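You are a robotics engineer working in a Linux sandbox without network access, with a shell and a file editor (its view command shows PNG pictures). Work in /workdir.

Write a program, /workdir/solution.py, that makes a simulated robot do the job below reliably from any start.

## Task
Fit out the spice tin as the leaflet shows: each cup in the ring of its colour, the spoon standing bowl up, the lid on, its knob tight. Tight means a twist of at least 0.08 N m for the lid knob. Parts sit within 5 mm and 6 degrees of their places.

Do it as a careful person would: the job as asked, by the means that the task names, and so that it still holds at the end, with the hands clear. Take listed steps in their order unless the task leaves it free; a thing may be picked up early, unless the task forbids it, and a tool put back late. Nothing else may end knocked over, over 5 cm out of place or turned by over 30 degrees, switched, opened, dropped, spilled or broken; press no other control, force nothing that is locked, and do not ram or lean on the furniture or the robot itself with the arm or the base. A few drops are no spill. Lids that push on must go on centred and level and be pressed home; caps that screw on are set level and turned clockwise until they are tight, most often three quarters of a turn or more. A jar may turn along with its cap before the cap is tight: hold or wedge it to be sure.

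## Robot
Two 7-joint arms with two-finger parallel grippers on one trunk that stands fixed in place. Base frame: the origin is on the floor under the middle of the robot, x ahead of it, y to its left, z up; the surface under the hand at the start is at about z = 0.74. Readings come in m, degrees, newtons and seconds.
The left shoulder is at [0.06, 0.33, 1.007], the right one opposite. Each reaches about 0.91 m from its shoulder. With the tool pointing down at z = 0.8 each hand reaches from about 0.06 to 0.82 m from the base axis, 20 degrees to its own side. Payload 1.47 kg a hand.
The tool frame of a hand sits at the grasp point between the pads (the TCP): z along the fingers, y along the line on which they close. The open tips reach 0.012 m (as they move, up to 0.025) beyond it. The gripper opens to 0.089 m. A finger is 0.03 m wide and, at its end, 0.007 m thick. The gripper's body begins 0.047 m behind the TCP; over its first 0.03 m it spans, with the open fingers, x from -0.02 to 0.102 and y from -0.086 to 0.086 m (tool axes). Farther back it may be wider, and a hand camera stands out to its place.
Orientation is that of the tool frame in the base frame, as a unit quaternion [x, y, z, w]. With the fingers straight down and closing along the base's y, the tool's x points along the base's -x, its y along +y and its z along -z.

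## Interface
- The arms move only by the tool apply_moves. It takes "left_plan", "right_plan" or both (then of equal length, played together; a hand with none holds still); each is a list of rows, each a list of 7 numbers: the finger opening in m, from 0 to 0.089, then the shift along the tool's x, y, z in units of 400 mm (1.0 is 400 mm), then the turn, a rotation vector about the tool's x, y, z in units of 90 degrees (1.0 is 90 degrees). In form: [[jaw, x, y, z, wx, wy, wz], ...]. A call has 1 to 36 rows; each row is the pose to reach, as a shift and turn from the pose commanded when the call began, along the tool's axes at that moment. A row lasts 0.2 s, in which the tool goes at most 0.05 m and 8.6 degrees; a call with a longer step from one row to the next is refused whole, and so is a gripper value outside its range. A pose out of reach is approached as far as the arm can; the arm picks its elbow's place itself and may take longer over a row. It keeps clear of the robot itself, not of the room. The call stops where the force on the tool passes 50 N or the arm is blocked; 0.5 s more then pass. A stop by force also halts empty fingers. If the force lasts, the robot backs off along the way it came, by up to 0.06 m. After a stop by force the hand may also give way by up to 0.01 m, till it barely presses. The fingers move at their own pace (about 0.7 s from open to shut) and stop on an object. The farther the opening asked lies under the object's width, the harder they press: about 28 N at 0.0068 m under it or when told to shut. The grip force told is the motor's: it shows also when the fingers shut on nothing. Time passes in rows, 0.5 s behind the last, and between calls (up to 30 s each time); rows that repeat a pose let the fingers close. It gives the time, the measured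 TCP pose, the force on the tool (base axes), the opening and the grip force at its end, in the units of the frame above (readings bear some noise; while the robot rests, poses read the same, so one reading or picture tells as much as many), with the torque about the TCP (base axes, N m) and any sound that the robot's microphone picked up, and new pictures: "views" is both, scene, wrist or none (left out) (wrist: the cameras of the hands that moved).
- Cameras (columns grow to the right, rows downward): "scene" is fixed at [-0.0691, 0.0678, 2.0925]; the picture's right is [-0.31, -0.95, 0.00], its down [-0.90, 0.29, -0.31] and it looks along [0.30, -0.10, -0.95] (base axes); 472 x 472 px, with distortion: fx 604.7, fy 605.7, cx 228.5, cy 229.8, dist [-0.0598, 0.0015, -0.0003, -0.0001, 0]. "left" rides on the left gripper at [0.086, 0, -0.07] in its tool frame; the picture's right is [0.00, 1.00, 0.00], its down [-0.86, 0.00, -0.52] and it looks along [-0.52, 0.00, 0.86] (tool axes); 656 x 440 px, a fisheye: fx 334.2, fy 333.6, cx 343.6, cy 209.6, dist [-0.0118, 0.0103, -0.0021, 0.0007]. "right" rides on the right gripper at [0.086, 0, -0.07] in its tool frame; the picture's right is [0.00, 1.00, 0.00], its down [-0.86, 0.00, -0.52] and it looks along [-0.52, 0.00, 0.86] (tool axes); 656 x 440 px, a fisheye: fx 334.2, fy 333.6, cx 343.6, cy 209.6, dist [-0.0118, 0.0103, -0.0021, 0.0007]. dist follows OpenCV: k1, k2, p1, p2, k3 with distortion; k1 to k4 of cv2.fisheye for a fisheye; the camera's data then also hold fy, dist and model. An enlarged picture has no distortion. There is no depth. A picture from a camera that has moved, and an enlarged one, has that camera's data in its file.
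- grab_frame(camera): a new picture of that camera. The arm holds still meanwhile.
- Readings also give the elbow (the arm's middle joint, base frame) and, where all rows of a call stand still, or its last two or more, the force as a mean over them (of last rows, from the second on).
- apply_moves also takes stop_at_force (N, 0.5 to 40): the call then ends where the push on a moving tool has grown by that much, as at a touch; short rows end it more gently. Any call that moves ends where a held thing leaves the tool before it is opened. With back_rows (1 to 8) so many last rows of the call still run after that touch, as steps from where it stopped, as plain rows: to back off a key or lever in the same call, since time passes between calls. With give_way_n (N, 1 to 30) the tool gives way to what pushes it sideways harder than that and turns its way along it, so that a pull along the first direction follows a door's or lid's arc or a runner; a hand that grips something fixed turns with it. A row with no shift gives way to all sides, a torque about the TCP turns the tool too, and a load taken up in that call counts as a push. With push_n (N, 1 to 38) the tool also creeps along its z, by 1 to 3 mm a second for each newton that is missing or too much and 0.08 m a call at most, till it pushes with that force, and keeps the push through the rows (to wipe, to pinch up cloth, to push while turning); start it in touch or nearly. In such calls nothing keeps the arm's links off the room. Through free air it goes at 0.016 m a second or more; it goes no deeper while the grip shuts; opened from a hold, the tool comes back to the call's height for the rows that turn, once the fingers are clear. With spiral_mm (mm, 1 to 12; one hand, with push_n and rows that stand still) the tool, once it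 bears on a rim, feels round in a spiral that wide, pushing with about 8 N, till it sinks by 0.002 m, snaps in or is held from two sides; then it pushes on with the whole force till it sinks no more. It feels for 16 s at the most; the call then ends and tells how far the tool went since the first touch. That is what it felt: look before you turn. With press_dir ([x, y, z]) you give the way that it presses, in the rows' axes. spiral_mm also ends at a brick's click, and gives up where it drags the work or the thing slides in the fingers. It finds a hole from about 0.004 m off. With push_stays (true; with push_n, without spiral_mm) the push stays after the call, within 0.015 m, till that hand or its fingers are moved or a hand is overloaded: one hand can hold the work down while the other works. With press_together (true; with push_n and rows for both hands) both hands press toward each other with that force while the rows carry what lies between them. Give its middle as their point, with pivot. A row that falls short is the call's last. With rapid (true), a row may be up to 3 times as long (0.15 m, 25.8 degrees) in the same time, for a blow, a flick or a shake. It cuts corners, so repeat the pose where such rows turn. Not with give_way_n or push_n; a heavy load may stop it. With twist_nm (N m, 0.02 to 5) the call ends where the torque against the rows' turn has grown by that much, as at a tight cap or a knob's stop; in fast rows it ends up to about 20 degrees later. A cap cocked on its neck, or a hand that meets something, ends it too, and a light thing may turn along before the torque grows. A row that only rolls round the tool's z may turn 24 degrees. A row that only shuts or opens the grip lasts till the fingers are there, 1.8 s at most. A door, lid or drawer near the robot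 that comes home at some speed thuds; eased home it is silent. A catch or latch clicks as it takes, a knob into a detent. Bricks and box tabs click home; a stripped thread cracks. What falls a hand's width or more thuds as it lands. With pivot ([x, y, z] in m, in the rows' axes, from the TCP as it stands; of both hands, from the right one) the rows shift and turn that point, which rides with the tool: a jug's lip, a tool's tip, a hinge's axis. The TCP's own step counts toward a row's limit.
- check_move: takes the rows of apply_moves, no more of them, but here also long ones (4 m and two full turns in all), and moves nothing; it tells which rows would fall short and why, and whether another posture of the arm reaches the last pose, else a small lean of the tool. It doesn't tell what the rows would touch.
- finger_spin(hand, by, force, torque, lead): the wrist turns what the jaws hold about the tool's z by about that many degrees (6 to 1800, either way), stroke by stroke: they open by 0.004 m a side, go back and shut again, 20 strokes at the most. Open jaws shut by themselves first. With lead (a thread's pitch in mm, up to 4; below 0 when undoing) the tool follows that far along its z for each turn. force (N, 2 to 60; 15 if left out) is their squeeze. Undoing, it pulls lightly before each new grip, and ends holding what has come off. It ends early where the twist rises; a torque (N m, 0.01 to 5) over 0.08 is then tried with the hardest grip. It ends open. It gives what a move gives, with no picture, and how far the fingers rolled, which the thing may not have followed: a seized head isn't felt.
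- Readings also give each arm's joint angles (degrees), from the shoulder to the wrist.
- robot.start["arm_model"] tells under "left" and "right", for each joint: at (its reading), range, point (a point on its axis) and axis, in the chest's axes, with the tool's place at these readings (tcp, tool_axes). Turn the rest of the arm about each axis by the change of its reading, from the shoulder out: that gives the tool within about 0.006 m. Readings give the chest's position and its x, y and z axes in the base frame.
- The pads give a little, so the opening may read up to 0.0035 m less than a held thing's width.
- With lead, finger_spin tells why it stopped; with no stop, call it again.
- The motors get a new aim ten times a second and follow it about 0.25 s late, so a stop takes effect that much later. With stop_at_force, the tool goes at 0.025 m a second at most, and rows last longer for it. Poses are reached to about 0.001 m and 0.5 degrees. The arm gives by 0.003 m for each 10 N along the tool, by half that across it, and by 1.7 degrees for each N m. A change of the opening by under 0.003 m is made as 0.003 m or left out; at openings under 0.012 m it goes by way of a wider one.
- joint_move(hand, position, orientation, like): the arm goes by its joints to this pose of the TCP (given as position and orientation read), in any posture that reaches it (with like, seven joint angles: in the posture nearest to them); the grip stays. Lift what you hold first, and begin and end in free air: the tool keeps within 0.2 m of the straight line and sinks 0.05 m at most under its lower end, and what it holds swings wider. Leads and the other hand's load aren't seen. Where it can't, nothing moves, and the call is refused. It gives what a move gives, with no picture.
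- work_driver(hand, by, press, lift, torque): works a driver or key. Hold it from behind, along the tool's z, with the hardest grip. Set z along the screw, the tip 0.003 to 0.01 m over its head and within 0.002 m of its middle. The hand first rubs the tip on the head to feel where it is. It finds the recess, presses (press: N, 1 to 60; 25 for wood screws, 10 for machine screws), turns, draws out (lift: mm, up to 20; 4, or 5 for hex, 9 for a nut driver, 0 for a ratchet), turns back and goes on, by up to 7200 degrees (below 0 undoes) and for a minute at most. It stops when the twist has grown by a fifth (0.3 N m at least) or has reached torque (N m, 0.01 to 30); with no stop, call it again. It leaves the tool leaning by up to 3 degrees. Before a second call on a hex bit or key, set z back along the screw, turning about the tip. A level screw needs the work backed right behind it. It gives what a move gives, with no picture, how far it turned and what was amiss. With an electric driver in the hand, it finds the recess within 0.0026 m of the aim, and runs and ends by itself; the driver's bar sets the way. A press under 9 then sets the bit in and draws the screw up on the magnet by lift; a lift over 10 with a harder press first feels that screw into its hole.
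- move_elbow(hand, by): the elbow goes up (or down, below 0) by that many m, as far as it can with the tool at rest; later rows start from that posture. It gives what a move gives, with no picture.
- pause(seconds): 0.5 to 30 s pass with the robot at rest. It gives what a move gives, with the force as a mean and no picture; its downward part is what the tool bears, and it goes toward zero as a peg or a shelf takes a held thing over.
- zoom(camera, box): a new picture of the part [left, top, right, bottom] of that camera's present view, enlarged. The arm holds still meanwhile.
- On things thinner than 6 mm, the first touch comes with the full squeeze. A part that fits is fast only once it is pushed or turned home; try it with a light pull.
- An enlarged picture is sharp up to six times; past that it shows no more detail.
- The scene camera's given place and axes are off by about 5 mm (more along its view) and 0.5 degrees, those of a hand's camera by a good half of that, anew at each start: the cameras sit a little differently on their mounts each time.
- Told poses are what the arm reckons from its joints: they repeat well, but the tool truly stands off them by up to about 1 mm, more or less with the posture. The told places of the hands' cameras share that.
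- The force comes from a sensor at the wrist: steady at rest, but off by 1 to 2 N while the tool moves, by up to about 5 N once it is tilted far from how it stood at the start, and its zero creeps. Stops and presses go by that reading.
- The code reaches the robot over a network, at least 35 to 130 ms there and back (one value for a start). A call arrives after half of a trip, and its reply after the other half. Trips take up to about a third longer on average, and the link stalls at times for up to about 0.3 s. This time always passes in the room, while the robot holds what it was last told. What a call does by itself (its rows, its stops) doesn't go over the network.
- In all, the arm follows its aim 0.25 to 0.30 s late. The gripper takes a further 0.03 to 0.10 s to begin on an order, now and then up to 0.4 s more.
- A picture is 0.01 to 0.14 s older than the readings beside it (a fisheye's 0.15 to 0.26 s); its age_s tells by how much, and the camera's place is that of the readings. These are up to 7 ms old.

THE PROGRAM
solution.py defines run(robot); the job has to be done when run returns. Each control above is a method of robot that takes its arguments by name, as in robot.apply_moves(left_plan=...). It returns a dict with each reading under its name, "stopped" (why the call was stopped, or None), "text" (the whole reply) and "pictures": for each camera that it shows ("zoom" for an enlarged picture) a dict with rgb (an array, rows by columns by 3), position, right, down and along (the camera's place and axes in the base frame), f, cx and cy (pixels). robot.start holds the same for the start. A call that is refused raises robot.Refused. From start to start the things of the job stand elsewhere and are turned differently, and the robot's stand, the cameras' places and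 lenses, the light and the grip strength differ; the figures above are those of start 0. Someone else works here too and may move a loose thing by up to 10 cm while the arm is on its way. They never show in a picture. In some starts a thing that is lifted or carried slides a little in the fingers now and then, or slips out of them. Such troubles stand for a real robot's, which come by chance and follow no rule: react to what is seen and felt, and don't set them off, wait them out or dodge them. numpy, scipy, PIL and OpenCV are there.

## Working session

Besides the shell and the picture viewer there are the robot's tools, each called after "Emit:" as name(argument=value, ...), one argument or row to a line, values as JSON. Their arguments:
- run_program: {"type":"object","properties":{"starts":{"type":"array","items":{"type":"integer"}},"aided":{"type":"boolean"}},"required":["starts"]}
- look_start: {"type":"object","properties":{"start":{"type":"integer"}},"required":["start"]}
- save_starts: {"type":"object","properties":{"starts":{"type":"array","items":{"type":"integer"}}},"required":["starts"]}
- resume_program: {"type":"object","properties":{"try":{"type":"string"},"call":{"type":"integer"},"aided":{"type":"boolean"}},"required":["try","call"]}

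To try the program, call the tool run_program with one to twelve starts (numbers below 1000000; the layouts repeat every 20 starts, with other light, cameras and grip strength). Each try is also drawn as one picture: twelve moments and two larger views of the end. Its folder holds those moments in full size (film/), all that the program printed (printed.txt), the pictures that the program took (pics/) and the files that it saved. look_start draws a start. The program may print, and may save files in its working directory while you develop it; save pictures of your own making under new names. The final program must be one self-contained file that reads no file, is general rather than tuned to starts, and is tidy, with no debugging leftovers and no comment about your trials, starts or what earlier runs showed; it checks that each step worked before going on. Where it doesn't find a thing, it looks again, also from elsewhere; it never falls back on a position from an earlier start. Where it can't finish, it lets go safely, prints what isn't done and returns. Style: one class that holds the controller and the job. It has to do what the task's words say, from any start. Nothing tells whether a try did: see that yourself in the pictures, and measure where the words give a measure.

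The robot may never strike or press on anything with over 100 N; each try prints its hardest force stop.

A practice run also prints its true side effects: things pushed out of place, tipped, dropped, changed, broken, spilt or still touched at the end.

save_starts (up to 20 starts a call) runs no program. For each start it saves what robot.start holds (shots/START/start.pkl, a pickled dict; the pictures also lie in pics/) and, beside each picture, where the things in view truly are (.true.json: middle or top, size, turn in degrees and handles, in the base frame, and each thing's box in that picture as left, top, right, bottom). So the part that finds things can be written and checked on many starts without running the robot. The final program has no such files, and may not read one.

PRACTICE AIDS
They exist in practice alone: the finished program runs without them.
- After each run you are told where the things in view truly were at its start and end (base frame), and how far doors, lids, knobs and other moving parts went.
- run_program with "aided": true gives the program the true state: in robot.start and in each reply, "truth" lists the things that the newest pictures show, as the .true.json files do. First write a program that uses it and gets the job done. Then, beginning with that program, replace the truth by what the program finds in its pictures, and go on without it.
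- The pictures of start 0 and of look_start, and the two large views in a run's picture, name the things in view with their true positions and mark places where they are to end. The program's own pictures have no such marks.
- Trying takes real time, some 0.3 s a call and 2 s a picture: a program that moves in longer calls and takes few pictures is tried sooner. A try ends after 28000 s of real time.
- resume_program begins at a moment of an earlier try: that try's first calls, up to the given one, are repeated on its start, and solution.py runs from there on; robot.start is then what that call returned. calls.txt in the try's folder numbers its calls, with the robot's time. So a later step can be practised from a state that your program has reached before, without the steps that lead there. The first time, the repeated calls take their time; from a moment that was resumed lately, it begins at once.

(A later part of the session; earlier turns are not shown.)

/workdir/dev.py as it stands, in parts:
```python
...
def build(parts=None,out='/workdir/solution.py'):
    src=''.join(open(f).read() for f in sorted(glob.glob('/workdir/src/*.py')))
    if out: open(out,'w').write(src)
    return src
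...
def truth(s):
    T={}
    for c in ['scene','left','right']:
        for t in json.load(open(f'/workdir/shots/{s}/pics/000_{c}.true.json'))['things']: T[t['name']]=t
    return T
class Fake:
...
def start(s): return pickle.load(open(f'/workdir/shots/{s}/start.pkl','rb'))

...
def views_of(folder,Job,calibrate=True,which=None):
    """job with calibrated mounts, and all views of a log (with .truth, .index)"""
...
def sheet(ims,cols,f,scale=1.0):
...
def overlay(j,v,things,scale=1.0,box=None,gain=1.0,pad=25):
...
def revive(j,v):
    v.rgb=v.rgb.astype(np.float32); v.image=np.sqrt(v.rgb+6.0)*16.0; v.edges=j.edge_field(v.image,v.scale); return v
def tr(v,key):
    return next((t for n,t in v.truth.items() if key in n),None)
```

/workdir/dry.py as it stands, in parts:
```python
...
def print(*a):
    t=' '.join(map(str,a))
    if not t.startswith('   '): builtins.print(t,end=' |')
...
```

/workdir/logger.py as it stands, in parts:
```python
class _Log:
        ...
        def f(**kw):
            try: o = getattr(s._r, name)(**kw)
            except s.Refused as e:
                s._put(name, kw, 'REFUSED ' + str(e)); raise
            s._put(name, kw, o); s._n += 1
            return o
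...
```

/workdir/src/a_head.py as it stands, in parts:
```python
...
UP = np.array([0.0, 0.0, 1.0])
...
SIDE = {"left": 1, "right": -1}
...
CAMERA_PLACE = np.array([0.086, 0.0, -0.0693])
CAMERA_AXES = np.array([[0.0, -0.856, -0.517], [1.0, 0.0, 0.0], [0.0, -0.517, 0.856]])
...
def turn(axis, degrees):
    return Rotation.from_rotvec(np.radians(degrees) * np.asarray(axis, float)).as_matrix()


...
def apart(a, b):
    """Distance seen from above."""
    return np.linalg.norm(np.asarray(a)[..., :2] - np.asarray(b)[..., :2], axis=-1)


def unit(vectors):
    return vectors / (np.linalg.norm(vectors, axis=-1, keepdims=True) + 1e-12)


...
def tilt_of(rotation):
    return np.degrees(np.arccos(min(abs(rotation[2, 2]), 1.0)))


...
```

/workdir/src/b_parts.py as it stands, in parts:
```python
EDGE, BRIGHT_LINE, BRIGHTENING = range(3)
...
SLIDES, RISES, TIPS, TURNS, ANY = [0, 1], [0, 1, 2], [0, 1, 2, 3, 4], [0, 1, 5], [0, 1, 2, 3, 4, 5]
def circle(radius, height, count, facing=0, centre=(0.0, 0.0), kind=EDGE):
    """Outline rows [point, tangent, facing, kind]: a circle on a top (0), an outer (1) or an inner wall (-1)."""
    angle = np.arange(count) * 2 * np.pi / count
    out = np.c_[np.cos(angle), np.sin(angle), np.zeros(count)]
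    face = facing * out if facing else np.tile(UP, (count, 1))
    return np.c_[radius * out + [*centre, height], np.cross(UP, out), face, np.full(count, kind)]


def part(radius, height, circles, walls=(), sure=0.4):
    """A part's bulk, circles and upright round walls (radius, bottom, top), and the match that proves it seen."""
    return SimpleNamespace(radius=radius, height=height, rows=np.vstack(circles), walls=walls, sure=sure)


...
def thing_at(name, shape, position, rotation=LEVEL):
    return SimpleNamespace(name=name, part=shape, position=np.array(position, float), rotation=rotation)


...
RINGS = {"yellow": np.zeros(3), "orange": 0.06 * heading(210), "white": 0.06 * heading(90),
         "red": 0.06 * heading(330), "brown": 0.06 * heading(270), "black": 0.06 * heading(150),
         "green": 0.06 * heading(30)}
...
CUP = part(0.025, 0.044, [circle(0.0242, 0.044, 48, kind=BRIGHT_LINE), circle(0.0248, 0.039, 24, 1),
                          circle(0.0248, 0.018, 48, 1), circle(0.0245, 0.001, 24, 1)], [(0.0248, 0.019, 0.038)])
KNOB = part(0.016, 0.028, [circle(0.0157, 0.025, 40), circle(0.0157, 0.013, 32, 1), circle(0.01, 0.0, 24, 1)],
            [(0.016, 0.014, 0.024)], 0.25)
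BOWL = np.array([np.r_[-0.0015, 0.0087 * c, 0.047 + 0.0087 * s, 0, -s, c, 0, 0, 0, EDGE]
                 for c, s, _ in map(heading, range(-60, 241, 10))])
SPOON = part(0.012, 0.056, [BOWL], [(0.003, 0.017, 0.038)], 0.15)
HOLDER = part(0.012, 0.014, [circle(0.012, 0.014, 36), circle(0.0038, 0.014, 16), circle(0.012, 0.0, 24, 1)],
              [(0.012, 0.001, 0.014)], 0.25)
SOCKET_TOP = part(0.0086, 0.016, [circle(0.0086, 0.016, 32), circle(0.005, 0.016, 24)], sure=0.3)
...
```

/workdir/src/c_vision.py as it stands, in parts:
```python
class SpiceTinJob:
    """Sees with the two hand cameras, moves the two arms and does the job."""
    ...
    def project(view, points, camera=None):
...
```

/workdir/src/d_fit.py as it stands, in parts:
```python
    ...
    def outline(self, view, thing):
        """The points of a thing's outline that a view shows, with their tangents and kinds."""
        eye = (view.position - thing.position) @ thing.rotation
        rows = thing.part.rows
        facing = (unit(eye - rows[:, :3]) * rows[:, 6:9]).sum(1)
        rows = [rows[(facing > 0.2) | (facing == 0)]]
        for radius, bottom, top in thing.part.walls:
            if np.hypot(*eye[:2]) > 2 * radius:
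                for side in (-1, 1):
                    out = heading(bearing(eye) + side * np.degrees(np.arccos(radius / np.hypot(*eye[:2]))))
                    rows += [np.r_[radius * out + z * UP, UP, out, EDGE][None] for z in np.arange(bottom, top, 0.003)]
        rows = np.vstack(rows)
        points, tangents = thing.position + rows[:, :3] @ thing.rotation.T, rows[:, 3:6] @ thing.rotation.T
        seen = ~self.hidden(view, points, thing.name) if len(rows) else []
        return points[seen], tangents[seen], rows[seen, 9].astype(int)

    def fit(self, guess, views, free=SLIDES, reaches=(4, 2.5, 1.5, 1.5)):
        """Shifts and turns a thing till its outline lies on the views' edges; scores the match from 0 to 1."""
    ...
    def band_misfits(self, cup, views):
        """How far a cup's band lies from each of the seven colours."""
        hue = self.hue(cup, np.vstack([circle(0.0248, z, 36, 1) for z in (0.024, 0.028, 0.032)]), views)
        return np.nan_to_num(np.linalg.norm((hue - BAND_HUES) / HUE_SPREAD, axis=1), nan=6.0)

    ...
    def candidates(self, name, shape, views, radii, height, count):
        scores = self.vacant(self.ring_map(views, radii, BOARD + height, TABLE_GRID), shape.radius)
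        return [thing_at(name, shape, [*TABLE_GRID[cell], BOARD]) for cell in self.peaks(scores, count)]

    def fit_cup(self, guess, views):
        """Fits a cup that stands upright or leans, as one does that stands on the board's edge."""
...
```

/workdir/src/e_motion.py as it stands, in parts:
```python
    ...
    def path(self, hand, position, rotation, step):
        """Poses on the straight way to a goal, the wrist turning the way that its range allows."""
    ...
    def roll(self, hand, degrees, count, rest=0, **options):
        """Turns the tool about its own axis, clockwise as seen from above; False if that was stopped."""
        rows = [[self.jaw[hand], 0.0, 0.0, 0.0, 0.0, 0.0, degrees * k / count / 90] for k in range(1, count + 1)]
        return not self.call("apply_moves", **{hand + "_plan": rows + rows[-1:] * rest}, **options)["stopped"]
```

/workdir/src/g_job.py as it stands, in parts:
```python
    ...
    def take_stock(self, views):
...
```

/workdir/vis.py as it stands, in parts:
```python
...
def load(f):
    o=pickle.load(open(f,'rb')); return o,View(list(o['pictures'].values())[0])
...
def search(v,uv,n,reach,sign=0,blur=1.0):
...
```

View /workdir/v_knob.png

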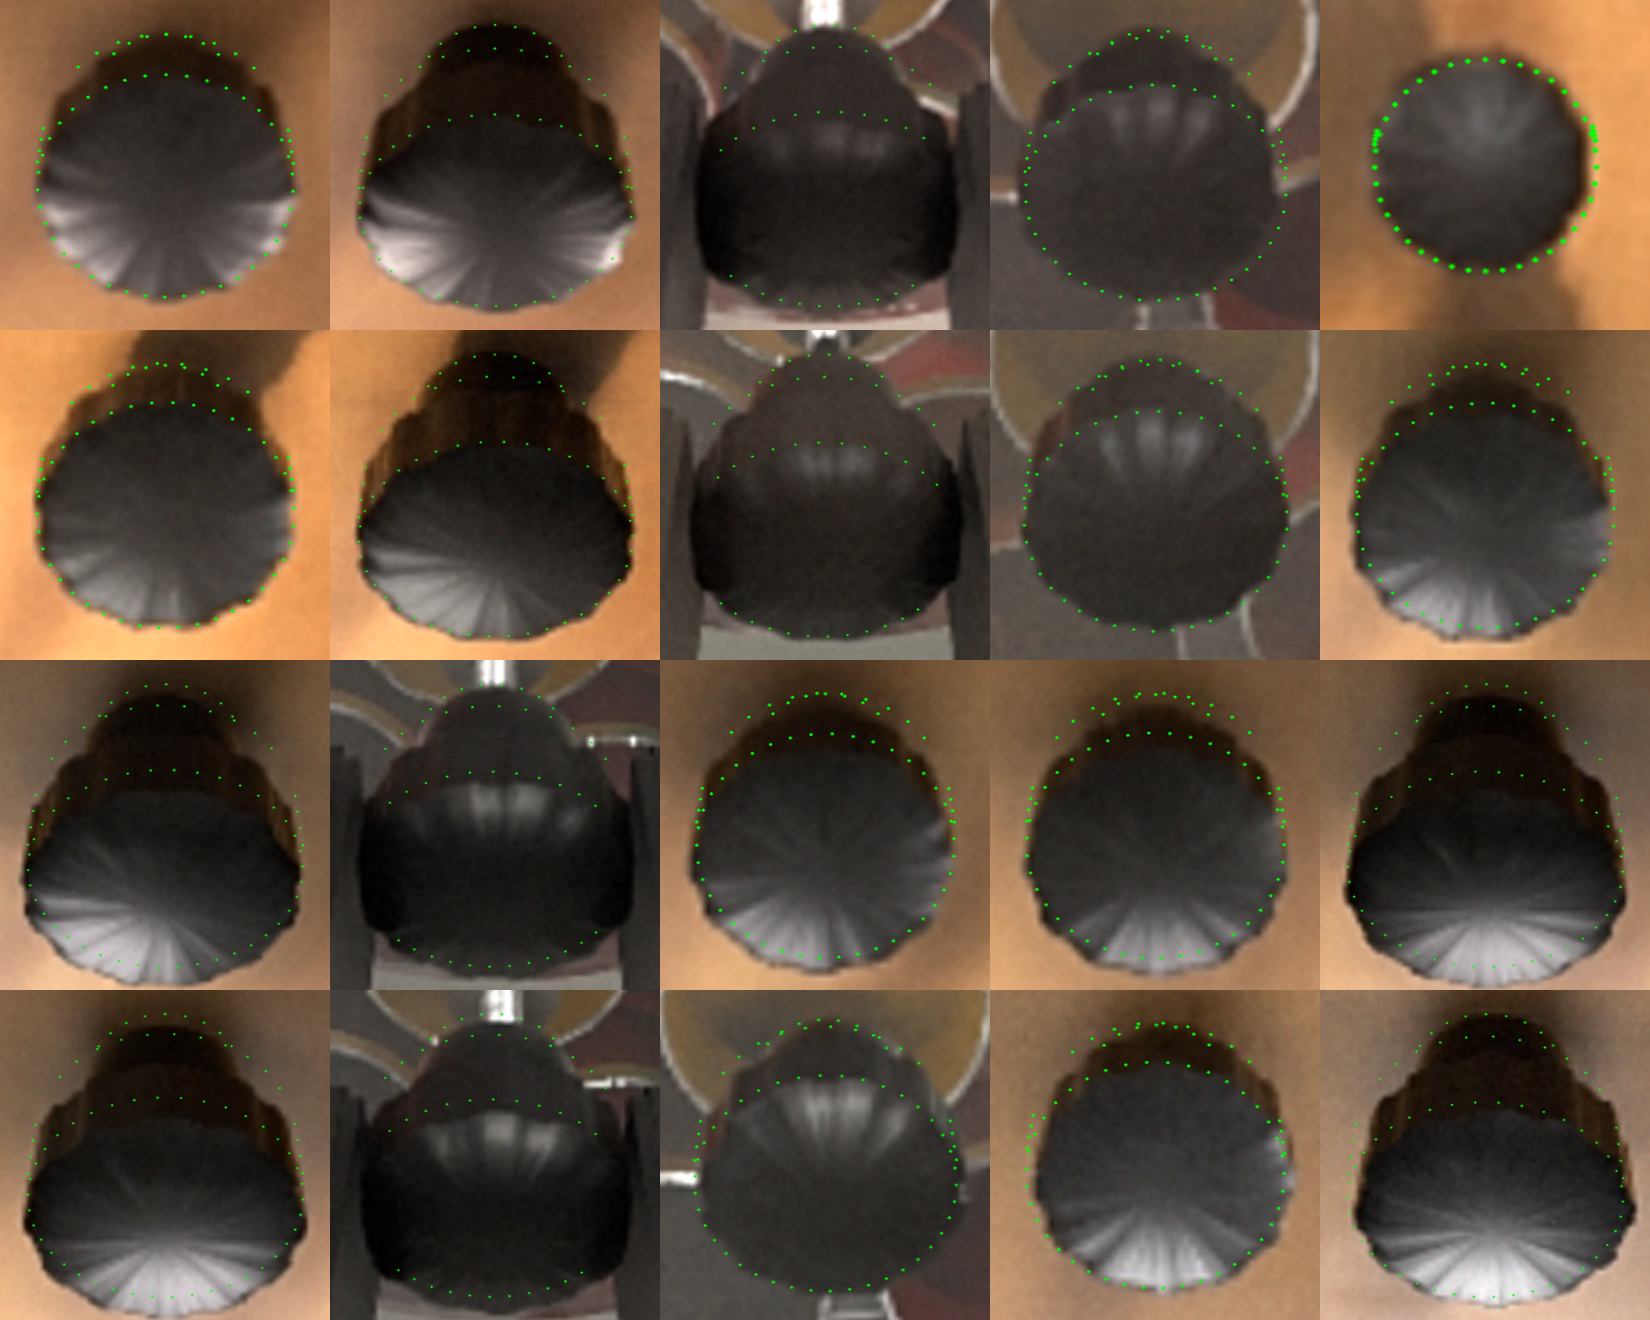

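```bash
cd /workdir && sed -i 's/circle(0.0157, 0.013, 32, 1), circle(0.01, 0.0, 24, 1)\],/circle(0.0157, 0.0165, 32, 1), circle(0.01, 0.0, 24, 1)],/; s/\[(0.016, 0.014, 0.024)\], 0.25)/[(0.016, 0.017, 0.025)], 0.25)/' src/b_parts.py && cat > t16.py <<'E'
from dev import *
exec(build(out=None))
CN={'turmeric':'yellow','masala':'orange','salt':'white','chilli':'red','clove':'brown','peppercorn':'black','cardamom':'green'}
for s in range(200,212):
    j,views=views_of(f'runs/017_start{s}',SpiceTinJob)
    for h in SIDE:
        E=[]
        for v in views:
            if v.hand!=h or not v.fisheye or v.tool[0][2]>0.95: continue
            for n,t in v.truth.items():
                if n.split()[0] in CN and t['tilt']==0 and abs(t['centre'][2]-.771)<.0005 and apart(t['centre'],v.tool[0])<0.012:
                    c=np.array(t['centre'])-[0,0,.022]; f=j.fit(thing_at('x',CUP,c),[v],SLIDES)
                    if f.score>.5: E.append(np.r_[((f.position-c)@v.tool[1])[:2]*1000,v.tool[0][2]>.83])
        E=np.array(E)
        place,axes=j.mount[h]
        if len(E): print(s,h,'mount',(place-CAMERA_PLACE)*1000,Rotation.from_matrix(axes@CAMERA_AXES.T).as_rotvec(degrees=True),'n',len(E),'high',E[E[:,2]==1,:2].mean(0),'low',E[E[:,2]==0,:2].mean(0),'sd',E[:,:2].std(0))
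E
python3 t16.py; python3 tl.py 017_start207 305 348 lid tin | cut -c1-150 | tail -32
```

```text
200 left mount [1.08 2.04 1.87] [-0.05 -0.15 -0.07] n 2 high [0.33 0.29] low [0.47 0.33] sd [0.07 0.02]
200 right mount [ 3.85 -0.68 -4.82] [ 0.1  -0.06 -0.06] n 12 high [-0.02 -0.09] low [-0.18 -0.16] sd [0.23 0.26]
201 left mount [ 0.27 -1.09 -4.33] [-0.02 -0.28  0.09] n 2 high [-0.44  1.24] low [-0.48  1.11] sd [0.02 0.07]
201 right mount [ 3.5  -0.93 -0.02] [ 0.37  0.29 -0.02] n 10 high [-0.24 -0.07] low [-0.09  0.  ] sd [0.33 0.25]
202 right mount [ 0.3  -0.58 -2.76] [-0.14 -0.1   0.  ] n 12 high [ 0.14 -0.13] low [-0.04  0.01] sd [0.21 0.19]
203 right mount [ 1.35  2.8  -5.73] [ 0.09 -0.03 -0.15] n 2 high [-0.09 -0.53] low [ 0.04 -0.63] sd [0.06 0.05]
204 left mount [ 4.08 -0.86 -4.1 ] [ 0.05 -0.12 -0.05] n 6 high [0.03 0.26] low [-0.17 -0.05] sd [0.19 0.35]
204 right mount [-1.87  0.09 -2.12] [-0.01 -0.11 -0.02] n 8 high [-0.23 -0.39] low [-0.11 -0.33] sd [0.26 0.38]
205 right mount [-5.83 -0.55  4.52] [-0.06 -0.08 -0.13] n 12 high [ 0.31 -0.12] low [-0.02 -0.13] sd [0.25 0.18]
206 left mount [-0.06  1.92  0.49] [ 0.2  -0.02 -0.17] n 2 high [-0.2  -0.08] low [0.1  0.08] sd [0.15 0.08]
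206 right mount [-0.21 -0.38  0.22] [-0.08  0.16  0.08] n 11 high [ 0.25 -0.15] low [ 0.01 -0.07] sd [0.24 0.19]
207 left mount [ 2.28  0.06 -6.81] [-0.1  -0.39 -0.18] n 2 high [-0.07 -0.06] low [-0.22 -0.21] sd [0.08 0.08]
207 right mount [ 0.87  0.26 -1.86] [-0.11 -0.11 -0.08] n 12 high [ 0.04 -0.35] low [-0.36 -0.27] sd [0.56 0.79]
208 left mount [-1.68  1.8   3.96] [-0.23  0.   -0.11] n 2 high [0.51 0.91] low [0.38 1.01] sd [0.07 0.05]
208 right mount [-0.21 -0.11 -3.74] [0.03 0.02 0.04] n 10 high [ 0.03 -0.05] low [ 0.07 -0.15] sd [0.37 0.39]
209 left mount [-0.32  1.3  -0.5 ] [-0.28  0.04  0.09] n 2 high [0.53 1.23] low [0.26 0.94] sd [0.13 0.15]
209 right mount [-2.2   0.82  0.22] [-0.22  0.29  0.06] n 11 high [0.43 0.05] low [0.02 0.14] sd [0.49 0.53]
210 right mount [ 1.87 -0.1  -0.83] [-0.15 -0.15 -0.11] n 14 high [ 0.25 -0.41] low [-0.03 -0.16] sd [0.56 0.38]
211 left mount [-0.29 -2.11 -2.44] [ 0.02 -0.06 -0.12] n 2 high [0.4  0.19] low [0.37 0.15] sd [0.01 0.02]
211 right mount [-0.51 -3.28 -3.24] [-0.25 -0.05 -0.15] n 12 high [ 0.34 -0.06] low [ 0.01 -0.13] sd [0.25 0.2 ]
214 314.4 r 4  [0.6066, -0.3541, 0.8162] yaw 105 lean [ 0. -0.] F [0.1, 0.0, -1.1] gap 0.0053 g 26.7  
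        -> spice tin lid (0.606, -0.355, 0.788) 0 -90.0
215 315.5 r 2  [0.6068, -0.3544, 0.8659] yaw 105 lean [-0. -0.] F [-0.3, 0.2, -1.4] gap 0.0053 g 27.6  
        -> spice tin lid (0.606, -0.355, 0.838) 0 -90.0
216 318.7 r 13  [0.6041, -0.1076, 0.8658] yaw 105 lean [ 0. -0.] F [-0.3, -0.2, -1.5] gap 0.0053 g 26.7  
        -> spice tin lid (0.604, -0.108, 0.837) 0 -90.0
217 grab_frame right 
218 319.9 r 2  [0.6064, -0.1078, 0.8577] yaw 105 lean [-0.  0.] F [-0.1, 0.2, -1.3] gap 0.0053 g 27.4  
        -> spice tin lid (0.606, -0.109, 0.829) 0 -90.0
219 321.9 r 7 {'stop_at_force': 3.0} [0.6059, -0.1072, 0.8409] yaw 105 lean [-0.  0.] F [-0.1, 0.0, 0.1] gap 0.0053 g 26.9 stopped in row 7 (right han
        -> spice tin lid (0.606, -0.108, 0.813) 0 -90.0
220 323.7 r 6 {'push_n': 15} [0.6067, -0.1072, 0.8412] yaw 105 lean [-0. -0.] F [-5.2, -1.2, 13.2] gap 0.0053 g 27.2  
221 326.0 r 3  [0.6066, -0.1071, 0.8412] yaw 105 lean [-0. -0.] F [0.2, 0.4, 0.0] gap 0.0248 g 0.1  
222 327.2 r 3  [0.6062, -0.1075, 0.8576] yaw 105 lean [-0. -0.] F [-0.3, 0.1, 0.1] gap 0.0248 g 0.0  
223 328.6 r 4  [0.6106, -0.1272, 0.9086] yaw 105 lean [-0. -0.] F [0.0, 0.0, 0.0] gap 0.0888 g 0.0  
224 grab_frame right 
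225 check_move  every row is in reach
226 331.5 r 10  [0.5115, 0.018, 0.8591] yaw 120 lean [-0.  0.] F [-0.1, 0.0, 0.2] gap 0.0496 g 0.0  
227 grab_frame right 
228 332.9 r 3  [0.5106, 0.0202, 0.8137] yaw 120 lean [-0.  0.] F [-0.3, -0.1, 0.0] gap 0.0496 g 0.0  
229 334.9 r 7 {'stop_at_force': 4} [0.5102, 0.0206, 0.7903] yaw 120 lean [ 0. -0.] F [-0.2, -0.1, -0.2] gap 0.0496 g 0.0  
230 grab_frame right 
231 336.7 r 3  [0.5102, 0.0206, 0.7903] yaw 120 lean [ 0. -0.] F [-0.2, -0.1, -0.1] gap 0.0319 g 28.0  
232 338.1 r 4  [0.5101, 0.0204, 0.8153] yaw 120 lean [ 0. -0.] F [0.0, 0.0, -0.6] gap 0.0319 g 27.8  
        -> lid knob (0.511, 0.018, 0.788) 0 -90.0
233 339.9 r 6  [0.5103, 0.0214, 0.8824] yaw 120 lean [ 0. -0.] F [-0.3, 0.1, -0.4] gap 0.0319 g 28.4  
        -> lid knob (0.511, 0.019, 0.855) 0 -90.0
234 344.6 r 20  [0.584, -0.0781, 0.8819] yaw -96 lean [0. 0.] F [-0.1, 0.3, -0.2] gap 0.0319 g 27.7  
        -> lid knob (0.584, -0.077, 0.855) 0 54.0
235 347.4 r 11  [0.6073, -0.1077, 0.8824] yaw -53 lean [-0. -0.] F [0.0, -0.1, -0.3] gap 0.0319 g 28.2  
        -> lid knob (0.606, -0.107, 0.855) 0 97.0
236 grab_frame right 
```

```bash
cd /workdir && cat >> dev.py <<'E'
def raw(folder):
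    out=[]
    with open(folder+'/log.pkl','rb') as f:
        while True:
            try: out.append(pickle.load(f))
            except EOFError: return out
E
cat > t17.py <<'E'
from dev import *
st=start(0)
for h in('left','right'):
    m=st['arm_model'][h]
    print(h,[ (j['range']) for j in m['joints']] if 'joints' in m else m)
for s in range(200,212):
    log=raw(f'runs/017_start{s}')
    for h in('left','right'):
        J=np.array([o[h+'_joint angles'] for n,k,o in log if isinstance(o,dict) and h+'_joint angles' in o])
        E=np.array([o[h+'_elbow'] for n,k,o in log if isinstance(o,dict) and h+'_joint angles' in o])
        bad=[(i,o['text'].split('out of reach')[1].split('\n')[0][38:90]) for i,(n,k,o) in enumerate(log) if n=='apply_moves' and isinstance(o,dict) and h+' hand out of reach' in o['text']]
        print(s,h[0],J.min(0).round().astype(int),J.max(0).round().astype(int),'elbow z',E[:,2].min().round(2),len(bad),bad[:1])
E
python3 t17.py
```

```text
left {'at': [81.88, -41.81, -47.52, 125.62, -29.59, 86.03, -135.02], 'range': [[-175.0, 175.0], [-116.0, 118.0], [-175.0, 175.0], [-3.0, 181.0], [-175.0, 175.0], [-95.0, 178.0], [-175.0, 175.0]], 'point': [[0.06, 0.33, 0.0], [0.06, 0.33, 0.0], [0.0324, 0.5234, 0.2184], [0.0745, 0.5027, 0.242], [0.3466, 0.2851, 0.286], [0.3466, 0.2851, 0.286], [0.4005, 0.2314, 0.1891]], 'axis': [[0.0, 0.0, -1.0], [0.99, 0.1413, 0.0], [0.0942, -0.66, -0.7454], [0.5909, 0.6396, -0.4916], [-0.7061, 0.7048, 0.0681], [0.7065, 0.7077, 0.0012], [-0.0016, -0.0001, 1.0]], 'slides': [False, False, False, False, False, False, False], 'tcp': [0.4007, 0.2314, 0.0393], 'tool_axes': [[-1.0, -0.0005, -0.0016], [-0.0005, 1.0, 0.0001], [0.0016, 0.0001, -1.0]]}
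right {'at': [43.61, -13.29, -4.94, 113.9, -1.15, 79.27, -140.94], 'range': [[-175.0, 175.0], [-116.0, 118.0], [-175.0, 175.0], [-3.0, 181.0], [-175.0, 175.0], [-95.0, 178.0], [-175.0, 175.0]], 'point': [[0.06, -0.33, 0.0], [0.06, -0.33, 0.0], [0.0112, -0.3765, 0.2851], [0.0512, -0.3446, 0.2972], [0.3248, -0.1249, 0.31], [0.3248, -0.1249, 0.31], [0.384, -0.077, 0.2131]], 'axis': [[0.0, 0.0, 1.0], [-0.6898, 0.724, 0.0], [-0.1665, -0.1586, 0.9732], [-0.6265, 0.7791, 0.0198], [0.7636, 0.6187, -0.1848], [-0.6296, 0.777, 0.0], [0.0011, 0.0009, -1.0]], 'slides': [False, False, False, False, False, False, False], 'tcp': [0.3841, -0.0768, 0.0633], 'tool_axes': [[-1.0, 0.0007, -0.0011], [0.0007, 1.0, 0.0009], [0.0011, 0.0009, -1.0]]}
200 l [  12  -52  -38  102  -27   29 -165] [ 50  32  16 178   7  87 112] elbow z 1.23 0 []
200 r [-147  -57  -30  101  -74   36 -140] [ 37  81 134 179  34 112 131] elbow z 1.08 0 []
201 l [  22  -95  -88   73  -57   31 -140] [157  51   3 156  30 133  -3] elbow z 1.02 0 []
201 r [  13  -86 -130   78  -86   31 -146] [160  47   0 181  34 122 146] elbow z 1.07 0 []
202 l [  11  -45  -35  102  -24   75 -144] [ 44   3  14 140   0  85 -35] elbow z 1.24 0 []
202 r [  27  -73 -139   77  -65   22 -138] [163  53 -18 159  34 109 128] elbow z 1.13 0 []
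203 l [  10  -85  -90   94  -52   30 -156] [146  37  14 140   7 120 -15] elbow z 1.07 0 []
203 r [  14  -96  -86   97  -58   36 -140] [158  13  35 178   4 135  90] elbow z 1.02 0 []
204 l [ -47 -102  -94   96  -79   24 -107] [176  30  35 181  15 143 160] elbow z 0.99 8 [(247, 'w 1 (row 1: joint 1 at its end (1 is at the shoulder')]
204 r [ -15  -56  -40   99  -29   30 -148] [ 50  33  28 181  10  88  19] elbow z 1.21 0 []
205 l [  12  -45  -36  102  -24   74 -153] [ 42   3  13 140   0  85 -35] elbow z 1.24 0 []
205 r [ -18  -54  -67   98  -35   21 -141] [ 95  38  29 179  26  92 115] elbow z 1.21 0 []
206 l [  21  -69  -70  101  -66   28 -144] [ 91  31  21 172  27  99 104] elbow z 1.15 0 []
206 r [-123  -42  -26   90  -71   34 -144] [ 28  86 137 165  37 122 124] elbow z 1.07 0 []
207 l [   0  -60  -60   45  -38   32 -156] [ 78  62  11 147  26  97  63] elbow z 1.1 0 []
207 r [ -28  -59  -51   51  -37   31 -140] [ 83  60  24 152  32  97 103] elbow z 1.11 0 []
208 l [  26  -93  -94   99  -56   19 -156] [156  33  -1 162  25 130  92] elbow z 1.03 0 []
208 r [-124  -43  -30   96  -86   33 -150] [ 36 100 146 164  26 140 115] elbow z 1.0 0 []
209 l [  39  -98 -118   98  -92   33 -138] [167  35 -21 181  22 135 144] elbow z 0.98 1 [(72, 'w 1 (row 1: joint 4 at its end (1 is at the shoulder')]
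209 r [ -41  -42  -27   86  -30   31 -148] [ 28  43  58 167  23  82 116] elbow z 1.19 0 []
210 l [ -30  -44  -35   67  -28   37 -155] [ 41  55  31 140   0  85  82] elbow z 1.14 0 []
210 r [ -29  -60  -50   89  -38   30 -139] [ 81  38  30 160   6  96 104] elbow z 1.19 0 []
211 l [  18  -55  -50   81  -34   32 -167] [ 60  44   8 156  24  93  96] elbow z 1.18 0 []
211 r [ -28  -46  -37   79  -27   30 -141] [ 45  46  39 154  10  86 110] elbow z 1.18 0 []
```

```bash
cd /workdir && cat > t18.py <<'E'
from dev import *
exec(build(out=None))
j=SpiceTinJob(Fake(start(0))); ims={0:[],1:[],2:[]}
for v in pickle.load(open('close.pkl','rb')):
    t=tr(v,'spoon')
    if t and not v.fisheye:
        c=np.array(t['centre'])-[0,0,.028]; px=j.project(v,c+.03*UP)
        if not (50<px[0]<600 and 50<px[1]<600): continue
        kind=0 if c[2]<.7505 else 1 if c[2]>.77 else 2
        if kind==0 and v.tool[0][2]>.83: continue
        revive(j,v); g=thing_at('spoon',SPOON,c)
        if len(ims[kind])<6: ims[kind].append(overlay(j,v,[g],1.5,280,1.3,60))
sheet(ims[0]+ims[1]+ims[2],6,'v_spoon.png')
E
python3 t18.py
```

```text
(no output)
```

View /workdir/v_spoon.png

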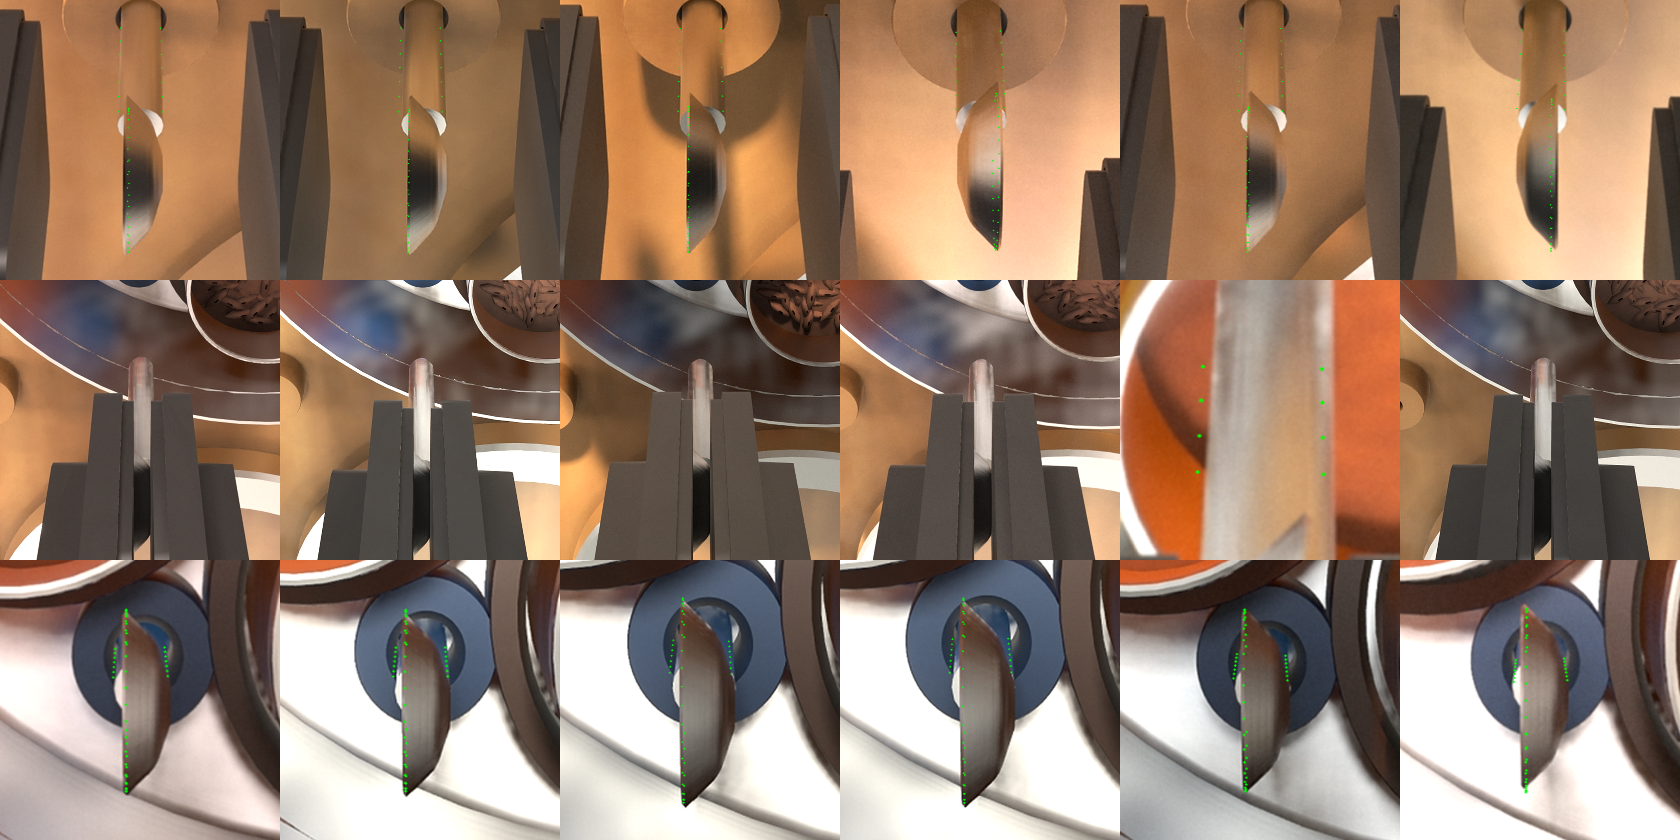

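```bash
cd /workdir && cat > t19.py <<'E'
from dev import *
exec(build(out=None))
j,views=views_of('runs/017_start208',SpiceTinJob,which=lambda i:0<i<32)
print([v.index for v in views])
views=views[:10]
j.take_stock(views)
for n,t in j.things.items(): print(n,t.position,round(tilt_of(t.rotation)),round(getattr(t,'score',0),2),round(getattr(t,'seen',0),2))
for c in RINGS: j.things.pop(c,None)
j.things.pop('knob');j.things.pop('holder');j.things.pop('spoon')
for g in j.candidates("cup", CUP, views, [0.0242], 0.043, 10):
    f=j.fit_cup(g,views); print(g.position*1000,f.position*1000,round(tilt_of(f.rotation)),round(f.score,2),round(f.seen,2),j.band_misfits(f,views))
E
python3 t19.py
```

```text
[5, 7, 9, 11, 13, 16, 18, 20, 22, 24, 28, 31]
tin [ 0.5  -0.01  0.75] 0 0.64 4.53
lid [ 0.51 -0.25  0.75] 0 0.77 4.42
frame [0.5  0.23 0.75] 0 0.69 4.5
red [0.34 0.08 0.75] 1 0.85 2.38
black [ 0.34 -0.01  0.75] 1 0.84 2.49
brown [ 0.32 -0.11  0.75] 1 0.8 2.09
green [ 0.36 -0.26  0.75] 1 0.79 2.97
orange [0.31 0.16 0.75] 1 0.78 2.29
yellow [ 0.31 -0.19  0.75] 1 0.77 2.62
white [0.7  0.03 0.74] 30 0.52 3.01
knob [0.41 0.12 0.75] 0 0.6 2.44
holder [ 0.41 -0.13  0.75] 0 0.43 3.57
spoon [ 0.41 -0.13  0.75] 0 0 0
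[343. -10. 749.] [342.5  -10.18 748.98] 1 0.84 2.49 [9.47 6.17 4.28 7.43 1.68 1.55 5.91]
[343.  76. 749.] [342.84  78.45 748.78] 1 0.85 2.38 [10.92  4.26  8.22  1.4   4.82  7.39 11.23]
[ 324. -108.  749.] [ 324.46 -109.52  749.29] 1 0.8 2.09 [8.59 3.82 4.79 5.15 1.29 4.29 7.2 ]
[312. 156. 749.] [312.46 156.61 750.35] 1 0.78 2.29 [8.24 1.64 7.61 3.03 4.02 7.05 9.56]
[ 314. -188.  749.] [ 312.69 -190.19  749.63] 1 0.77 2.62 [1.33 5.47 9.93 9.76 7.64 9.56 7.78]
[ 365. -258.  749.] [ 364.34 -257.05  749.77] 1 0.79 2.97 [ 7.8   8.62  5.13 11.59  5.97  5.42  0.72]
[356. 277. 749.] [356.43 278.53 749.99] 1 0.74 3.04 [10.21  6.97  1.51  8.08  3.47  4.09  5.96]
[676.  26. 749.] [702.02  27.51 739.  ] 30 0.52 3.01 [11.41  9.04  0.92 10.22  5.3   4.72  5.52]
[682.  32. 749.] [678.96  14.65 750.46] 21 0.34 3.9 [11.56  9.27  1.56 10.45  5.79  5.44  5.85]
[714. 240. 749.] [722.2  237.46 749.45] 15 0.25 3.47 [11.63  9.42  2.32 10.64  6.3   6.22  6.26]
```

```bash
cd /workdir
cat > ed.py <<'E'
def sub(f,a,b):
    f='/workdir/src/'+f; s=open(f).read(); assert s.count(a)==1,(f,a,s.count(a)); open(f,'w').write(s.replace(a,b))
def func(f,name,new):
    """replace a method"""
    import re
    f='/workdir/src/'+f; s=open(f).read()
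    m=re.search(r'^    def '+name+r'\(.*?(?=^    def |^    @|^    # ---|^\S|\Z)',s,re.S|re.M); assert m,name
    tail=m.group(0)[len(m.group(0).rstrip('\n')):]
    open(f,'w').write(s[:m.start()]+(new.strip('\n')+tail if new.strip() else '')+s[m.end():])
E
python3 - <<'E'
import sys; sys.path.insert(0,'/workdir')
from ed import *
sub('b_parts.py','''def part(radius, height, circles, walls=(), sure=0.4):
    """A part's bulk, circles and upright round walls (radius, bottom, top), and the match that proves it seen."""
    return SimpleNamespace(radius=radius, height=height, rows=np.vstack(circles), walls=walls, sure=sure)''',
'''def part(radius, height, circles, walls=(), shell=None, sure=0.4):
    """A part's bulk, circles, round walls (radius, bottom, top), convex shell and the match that proves it seen."""
    return SimpleNamespace(radius=radius, height=height, rows=np.vstack(circles), walls=walls, shell=shell, sure=sure)''')
sub('b_parts.py','[(0.016, 0.017, 0.025)], 0.25)','[(0.016, 0.017, 0.025)], sure=0.25)')
sub('b_parts.py','''BOWL = np.array([np.r_[-0.0015, 0.0087 * c, 0.047 + 0.0087 * s, 0, -s, c, 0, 0, 0, EDGE]
                 for c, s, _ in map(heading, range(-60, 241, 10))])
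SPOON = part(0.012, 0.056, [BOWL], [(0.003, 0.017, 0.038)], 0.15)''','''BOWL = np.array([[x, radius * c, 0.047 + radius * s] for c, s, _ in map(heading, range(0, 360, 15))
                 for x, radius in ((-0.002, 0.009), (0.001, 0.0063), (0.0022, 0.0034))])
SPOON = part(0.012, 0.056, [circle(0.003, 0.038, 8)], [(0.003, 0.017, 0.038)], BOWL, sure=0.3)''')
sub('b_parts.py','[(0.012, 0.001, 0.014)], 0.25)','[(0.012, 0.001, 0.014)], sure=0.25)')
sub('d_fit.py','''        rows = np.vstack(rows)
        points, tangents =''','''        if thing.part.shell is not None:
            shell = thing.part.shell
            pixels = self.project(view, thing.position + shell @ thing.rotation.T).astype(np.float32)
            corners = shell[cv2.convexHull(pixels, returnPoints=False).ravel()]
            sides = np.roll(corners, -1, axis=0) - corners
            rows.append(np.c_[corners + sides / 2, unit(sides), np.zeros((len(sides), 3)), [EDGE] * len(sides)])
        rows = np.vstack(rows)
        points, tangents =''')
E
cat > t20.py <<'E'
from dev import *
exec(build(out=None))
j=SpiceTinJob(Fake(start(0))); R={}
for v in pickle.load(open('close.pkl','rb')):
    revive(j,v); t=tr(v,'spoon'); k=tr(v,'knob')
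    if t and not v.fisheye:
        c=np.array(t['centre'])-[0,0,.028]; px=j.project(v,c+.03*UP)
        there=(50<px[0]<600 and 50<px[1]<600) and np.linalg.norm(px-328)<150
        kind=0 if c[2]<.7505 else 1 if c[2]>.77 else 2
        if there and kind!=1:
            f=j.fit(thing_at('spoon',SPOON,c+[.0007,-.001,0]),[v],SLIDES,(8,5,3,2,2))
            R.setdefault(('spoon',kind,v.tool[0][2]>.83),[]).append([*(f.position-c)[:2]*1000,f.score])
        elif not there:
            c=v.position+v.axes[:,2]*0; c=v.tool[0]+.06*v.tool[1][:,0]; c[2]=.752
            f=j.fit(thing_at('spoon',SPOON,c),[v],SLIDES,(8,5,3,2,2)); R.setdefault('none',[]).append([0,0,f.score])
    if k and v.fisheye and apart(k['centre'],v.tool[0])<.01:
        c=np.array(k['centre'])-[0,0,.014]; f=j.fit(thing_at('knob',KNOB,c+[.0007,-.001,0]),[v],SLIDES,(6,4,2.5,1.5,1.5))
        R.setdefault(('knob',round(c[2],1),round(v.tool[0][2]-c[2],2)),[]).append([*((f.position-c)@v.tool[1])[:2]*1000,f.score])
for k,r in R.items(): r=np.array(r); print(k,len(r),'mean',r.mean(0),'sd',r.std(0),'min',r.min(0),'max',r.max(0))
E
python3 t20.py
```

```text
none 14 mean [0.   0.   0.05] sd [0.   0.   0.04] min [0. 0. 0.] max [0.   0.   0.15]
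('spoon', 0, np.True_) 13 mean [0.34 0.02 0.45] sd [0.36 0.51 0.09] min [-0.21 -1.28  0.25] max [1.01 0.75 0.59]
('spoon', 0, np.False_) 10 mean [ 0.33 -0.38  0.48] sd [0.32 0.69 0.07] min [-0.26 -1.69  0.33] max [0.77 0.68 0.55]
('spoon', 2, np.True_) 11 mean [ 0.25 -0.33  0.43] sd [0.32 0.72 0.11] min [-0.27 -1.55  0.23] max [0.96 0.85 0.6 ]
('knob', np.float64(0.7), np.float64(0.11)) 10 mean [-0.68 -0.05  0.54] sd [0.74 0.44 0.06] min [-1.87 -0.63  0.47] max [0.3  1.   0.63]
('knob', np.float64(0.7), np.float64(0.04)) 10 mean [-0.85  0.07  0.38] sd [0.68 0.41 0.05] min [-1.77 -0.55  0.29] max [0.34 1.11 0.5 ]
('knob', np.float64(0.8), np.float64(0.04)) 9 mean [-0.63 -0.08  0.29] sd [0.6  0.41 0.09] min [-1.43 -0.82  0.14] max [0.45 0.64 0.38]
('knob', np.float64(0.8), np.float64(0.08)) 8 mean [ 0.34 -0.3   0.49] sd [0.5  0.77 0.05] min [-0.43 -1.77  0.41] max [1.19 0.87 0.61]
('knob', np.float64(0.7), np.float64(0.29)) 6 mean [-0.45  0.11  0.68] sd [0.5  0.42 0.03] min [-1.19 -0.8   0.64] max [0.31 0.43 0.71]
```

```bash
cd /workdir && cat > t21.py <<'E'
from dev import *
exec(build(out=None))
j=SpiceTinJob(Fake(start(0))); V=[]
for v in pickle.load(open('close.pkl','rb')):
    k=tr(v,'knob')
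    if k and v.fisheye and apart(k['centre'],v.tool[0])<.01: revive(j,v); v.c=np.array(k['centre'])-[0,0,.014]; V.append(v)
def fluted(r0,amp,z,n,facing=0,lobes=12):
    a=np.arange(n)*2*np.pi/n; r=r0+amp*np.cos(lobes*a); P=np.c_[r*np.cos(a),r*np.sin(a),np.full(n,z)]
    T=unit(np.roll(P,-1,0)-np.roll(P,1,0)); out=np.c_[np.cos(a),np.sin(a),0*a]
    return np.c_[P,T,facing*out if facing else np.tile(UP,(n,1)),np.zeros(n)]
def test(name,K,yaws=(0,),free=SLIDES):
    R={}
    for v in V:
        c=v.c; f=max((j.fit(thing_at('knob',K,c+[.0007,-.001,0],turn(UP,y)),[v],free,(5,3,2,1.5)) for y in yaws),key=lambda t:t.score)
        R.setdefault((round(c[2],1),round(v.tool[0][2]-c[2],2)),[]).append([*((f.position-c)@v.tool[1])[:2]*1000,f.score])
    print(name,' | '.join(f"{np.mean(r,0)[0]:.1f}±{np.std(r,0)[0]:.1f} s{np.mean(r,0)[2]:.2f}/{np.min(r,0)[2]:.2f}" for k,r in sorted(R.items())))
for r in (.0152,.0156):
  for z in (.024,.025,.026):
    for zl in (.0165,.018):
        test(f'{r} {z} {zl}',part(.016,.028,[circle(r,z,40),circle(r,zl,32,1),circle(.01,0,24,1)],[(r+.0002,zl,z)]))
E
python3 t21.py
```

```text
0.0152 0.024 0.0165 0.3±0.7 s0.25/0.16 | -0.3±0.5 s0.33/0.23 | -1.3±0.5 s0.64/0.61 | -1.0±0.6 s0.17/0.07 | -0.1±0.7 s0.32/0.27
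0.0152 0.024 0.018 0.8±0.7 s0.22/0.16 | 0.1±0.7 s0.30/0.21 | -1.3±0.5 s0.63/0.61 | -1.2±0.7 s0.16/0.10 | -0.4±0.6 s0.34/0.28
0.0152 0.025 0.0165 0.1±0.9 s0.29/0.13 | -0.3±0.7 s0.40/0.30 | -1.0±0.5 s0.64/0.59 | -0.6±0.5 s0.21/0.16 | 0.3±0.5 s0.41/0.34
0.0152 0.025 0.018 -0.0±0.4 s0.28/0.18 | -0.4±0.6 s0.37/0.32 | -1.0±0.5 s0.64/0.59 | -0.7±0.5 s0.19/0.11 | 0.2±0.5 s0.41/0.32
0.0152 0.026 0.0165 -0.1±0.6 s0.37/0.21 | -0.1±0.7 s0.44/0.35 | -0.7±0.5 s0.66/0.60 | -0.1±0.5 s0.28/0.14 | 0.8±0.6 s0.44/0.34
0.0152 0.026 0.018 0.1±0.3 s0.34/0.21 | -0.1±0.7 s0.40/0.30 | -0.7±0.5 s0.65/0.59 | -0.3±0.5 s0.28/0.11 | 0.7±0.6 s0.39/0.29
0.0156 0.024 0.0165 0.4±0.5 s0.29/0.13 | -0.9±0.7 s0.44/0.31 | -0.9±0.4 s0.65/0.64 | -1.9±0.5 s0.23/0.14 | -0.4±0.5 s0.47/0.43
0.0156 0.024 0.018 0.1±0.5 s0.28/0.22 | -0.8±0.5 s0.42/0.33 | -0.9±0.4 s0.65/0.64 | -1.9±0.4 s0.23/0.11 | -0.4±0.5 s0.46/0.39
0.0156 0.025 0.0165 0.1±0.6 s0.32/0.13 | -0.6±0.7 s0.51/0.37 | -0.6±0.5 s0.66/0.64 | -0.6±0.6 s0.27/0.16 | 0.3±0.5 s0.50/0.39
0.0156 0.025 0.018 -0.5±0.3 s0.33/0.23 | -0.7±0.7 s0.46/0.35 | -0.6±0.5 s0.66/0.64 | -1.0±0.5 s0.25/0.14 | 0.3±0.5 s0.48/0.36
0.0156 0.026 0.0165 -0.4±0.8 s0.53/0.42 | -0.4±0.8 s0.59/0.53 | -0.3±0.5 s0.67/0.64 | -0.1±0.6 s0.36/0.26 | 0.7±0.4 s0.49/0.42
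0.0156 0.026 0.018 -0.4±0.9 s0.46/0.35 | -0.3±0.7 s0.53/0.43 | -0.3±0.5 s0.66/0.62 | -0.2±0.7 s0.33/0.25 | 0.9±0.5 s0.45/0.32
```

```bash
cd /workdir && sed -i '/^for r in (.0152/,$d' t21.py && cat > t22.py <<'E'
exec(open('t21.py').read())
for r,z,zl in ((.0156,.0265,.016),(.0156,.027,.016),(.0159,.026,.016),(.0159,.0265,.016),(.0156,.026,.015),(.0156,.0265,.0155)):
        test(f'{r} {z} {zl}',part(.016,.028,[circle(r,z,40),circle(r,zl,32,1),circle(.01,0,24,1)],[(r+.0002,zl,z)]))
for r,a,z,zl in ((.0156,.0004,.026,.016),(.0155,.0005,.0265,.016),(.0156,.0004,.0265,.016)):
        test(f'fl {r} {a} {z} {zl}',part(.016,.028,[fluted(r,a,z,60),fluted(r,a,zl,48,1),circle(.01,0,24,1)],[(r+.0002,zl,z)]),(0,7.5,15,22.5),TURNS)
E
python3 t22.py
```

```text
0.0156 0.0265 0.016 -0.4±0.9 s0.50/0.44 | -0.2±0.8 s0.60/0.51 | -0.1±0.5 s0.68/0.66 | 0.1±0.5 s0.35/0.28 | 0.8±0.4 s0.42/0.19
0.0156 0.027 0.016 -0.3±1.0 s0.48/0.42 | -0.1±0.8 s0.58/0.53 | 0.0±0.5 s0.69/0.64 | 0.2±0.7 s0.30/0.24 | 1.0±0.5 s0.36/0.19
0.0159 0.026 0.016 -0.4±0.8 s0.44/0.13 | -0.5±0.8 s0.57/0.45 | 0.1±0.5 s0.74/0.66 | -0.2±0.5 s0.34/0.24 | 0.5±0.5 s0.35/0.22
0.0159 0.0265 0.016 -0.5±0.9 s0.46/0.38 | -0.3±0.8 s0.54/0.47 | 0.3±0.5 s0.74/0.66 | -0.0±0.6 s0.33/0.24 | 0.4±0.5 s0.32/0.16
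0.0156 0.026 0.015 0.2±0.4 s0.41/0.16 | -0.5±0.8 s0.60/0.54 | -0.3±0.5 s0.68/0.66 | -0.3±0.6 s0.35/0.29 | 0.6±0.5 s0.46/0.38
0.0156 0.0265 0.0155 -0.4±0.9 s0.48/0.42 | -0.3±0.8 s0.59/0.50 | -0.1±0.5 s0.68/0.66 | -0.0±0.6 s0.33/0.25 | 0.7±0.5 s0.40/0.20
fl 0.0156 0.0004 0.026 0.016 -0.1±0.5 s0.56/0.17 | -0.4±0.8 s0.67/0.60 | -0.2±0.6 s0.71/0.69 | -0.2±0.6 s0.46/0.33 | 0.7±0.5 s0.58/0.45
fl 0.0155 0.0005 0.0265 0.016 -0.3±0.9 s0.61/0.52 | -0.1±0.8 s0.65/0.60 | -0.2±0.6 s0.71/0.67 | 0.0±0.6 s0.44/0.37 | 1.0±0.4 s0.52/0.27
fl 0.0156 0.0004 0.0265 0.016 -0.3±0.9 s0.64/0.54 | -0.2±0.8 s0.67/0.62 | -0.1±0.5 s0.71/0.71 | 0.0±0.6 s0.43/0.36 | 0.9±0.4 s0.50/0.22
```

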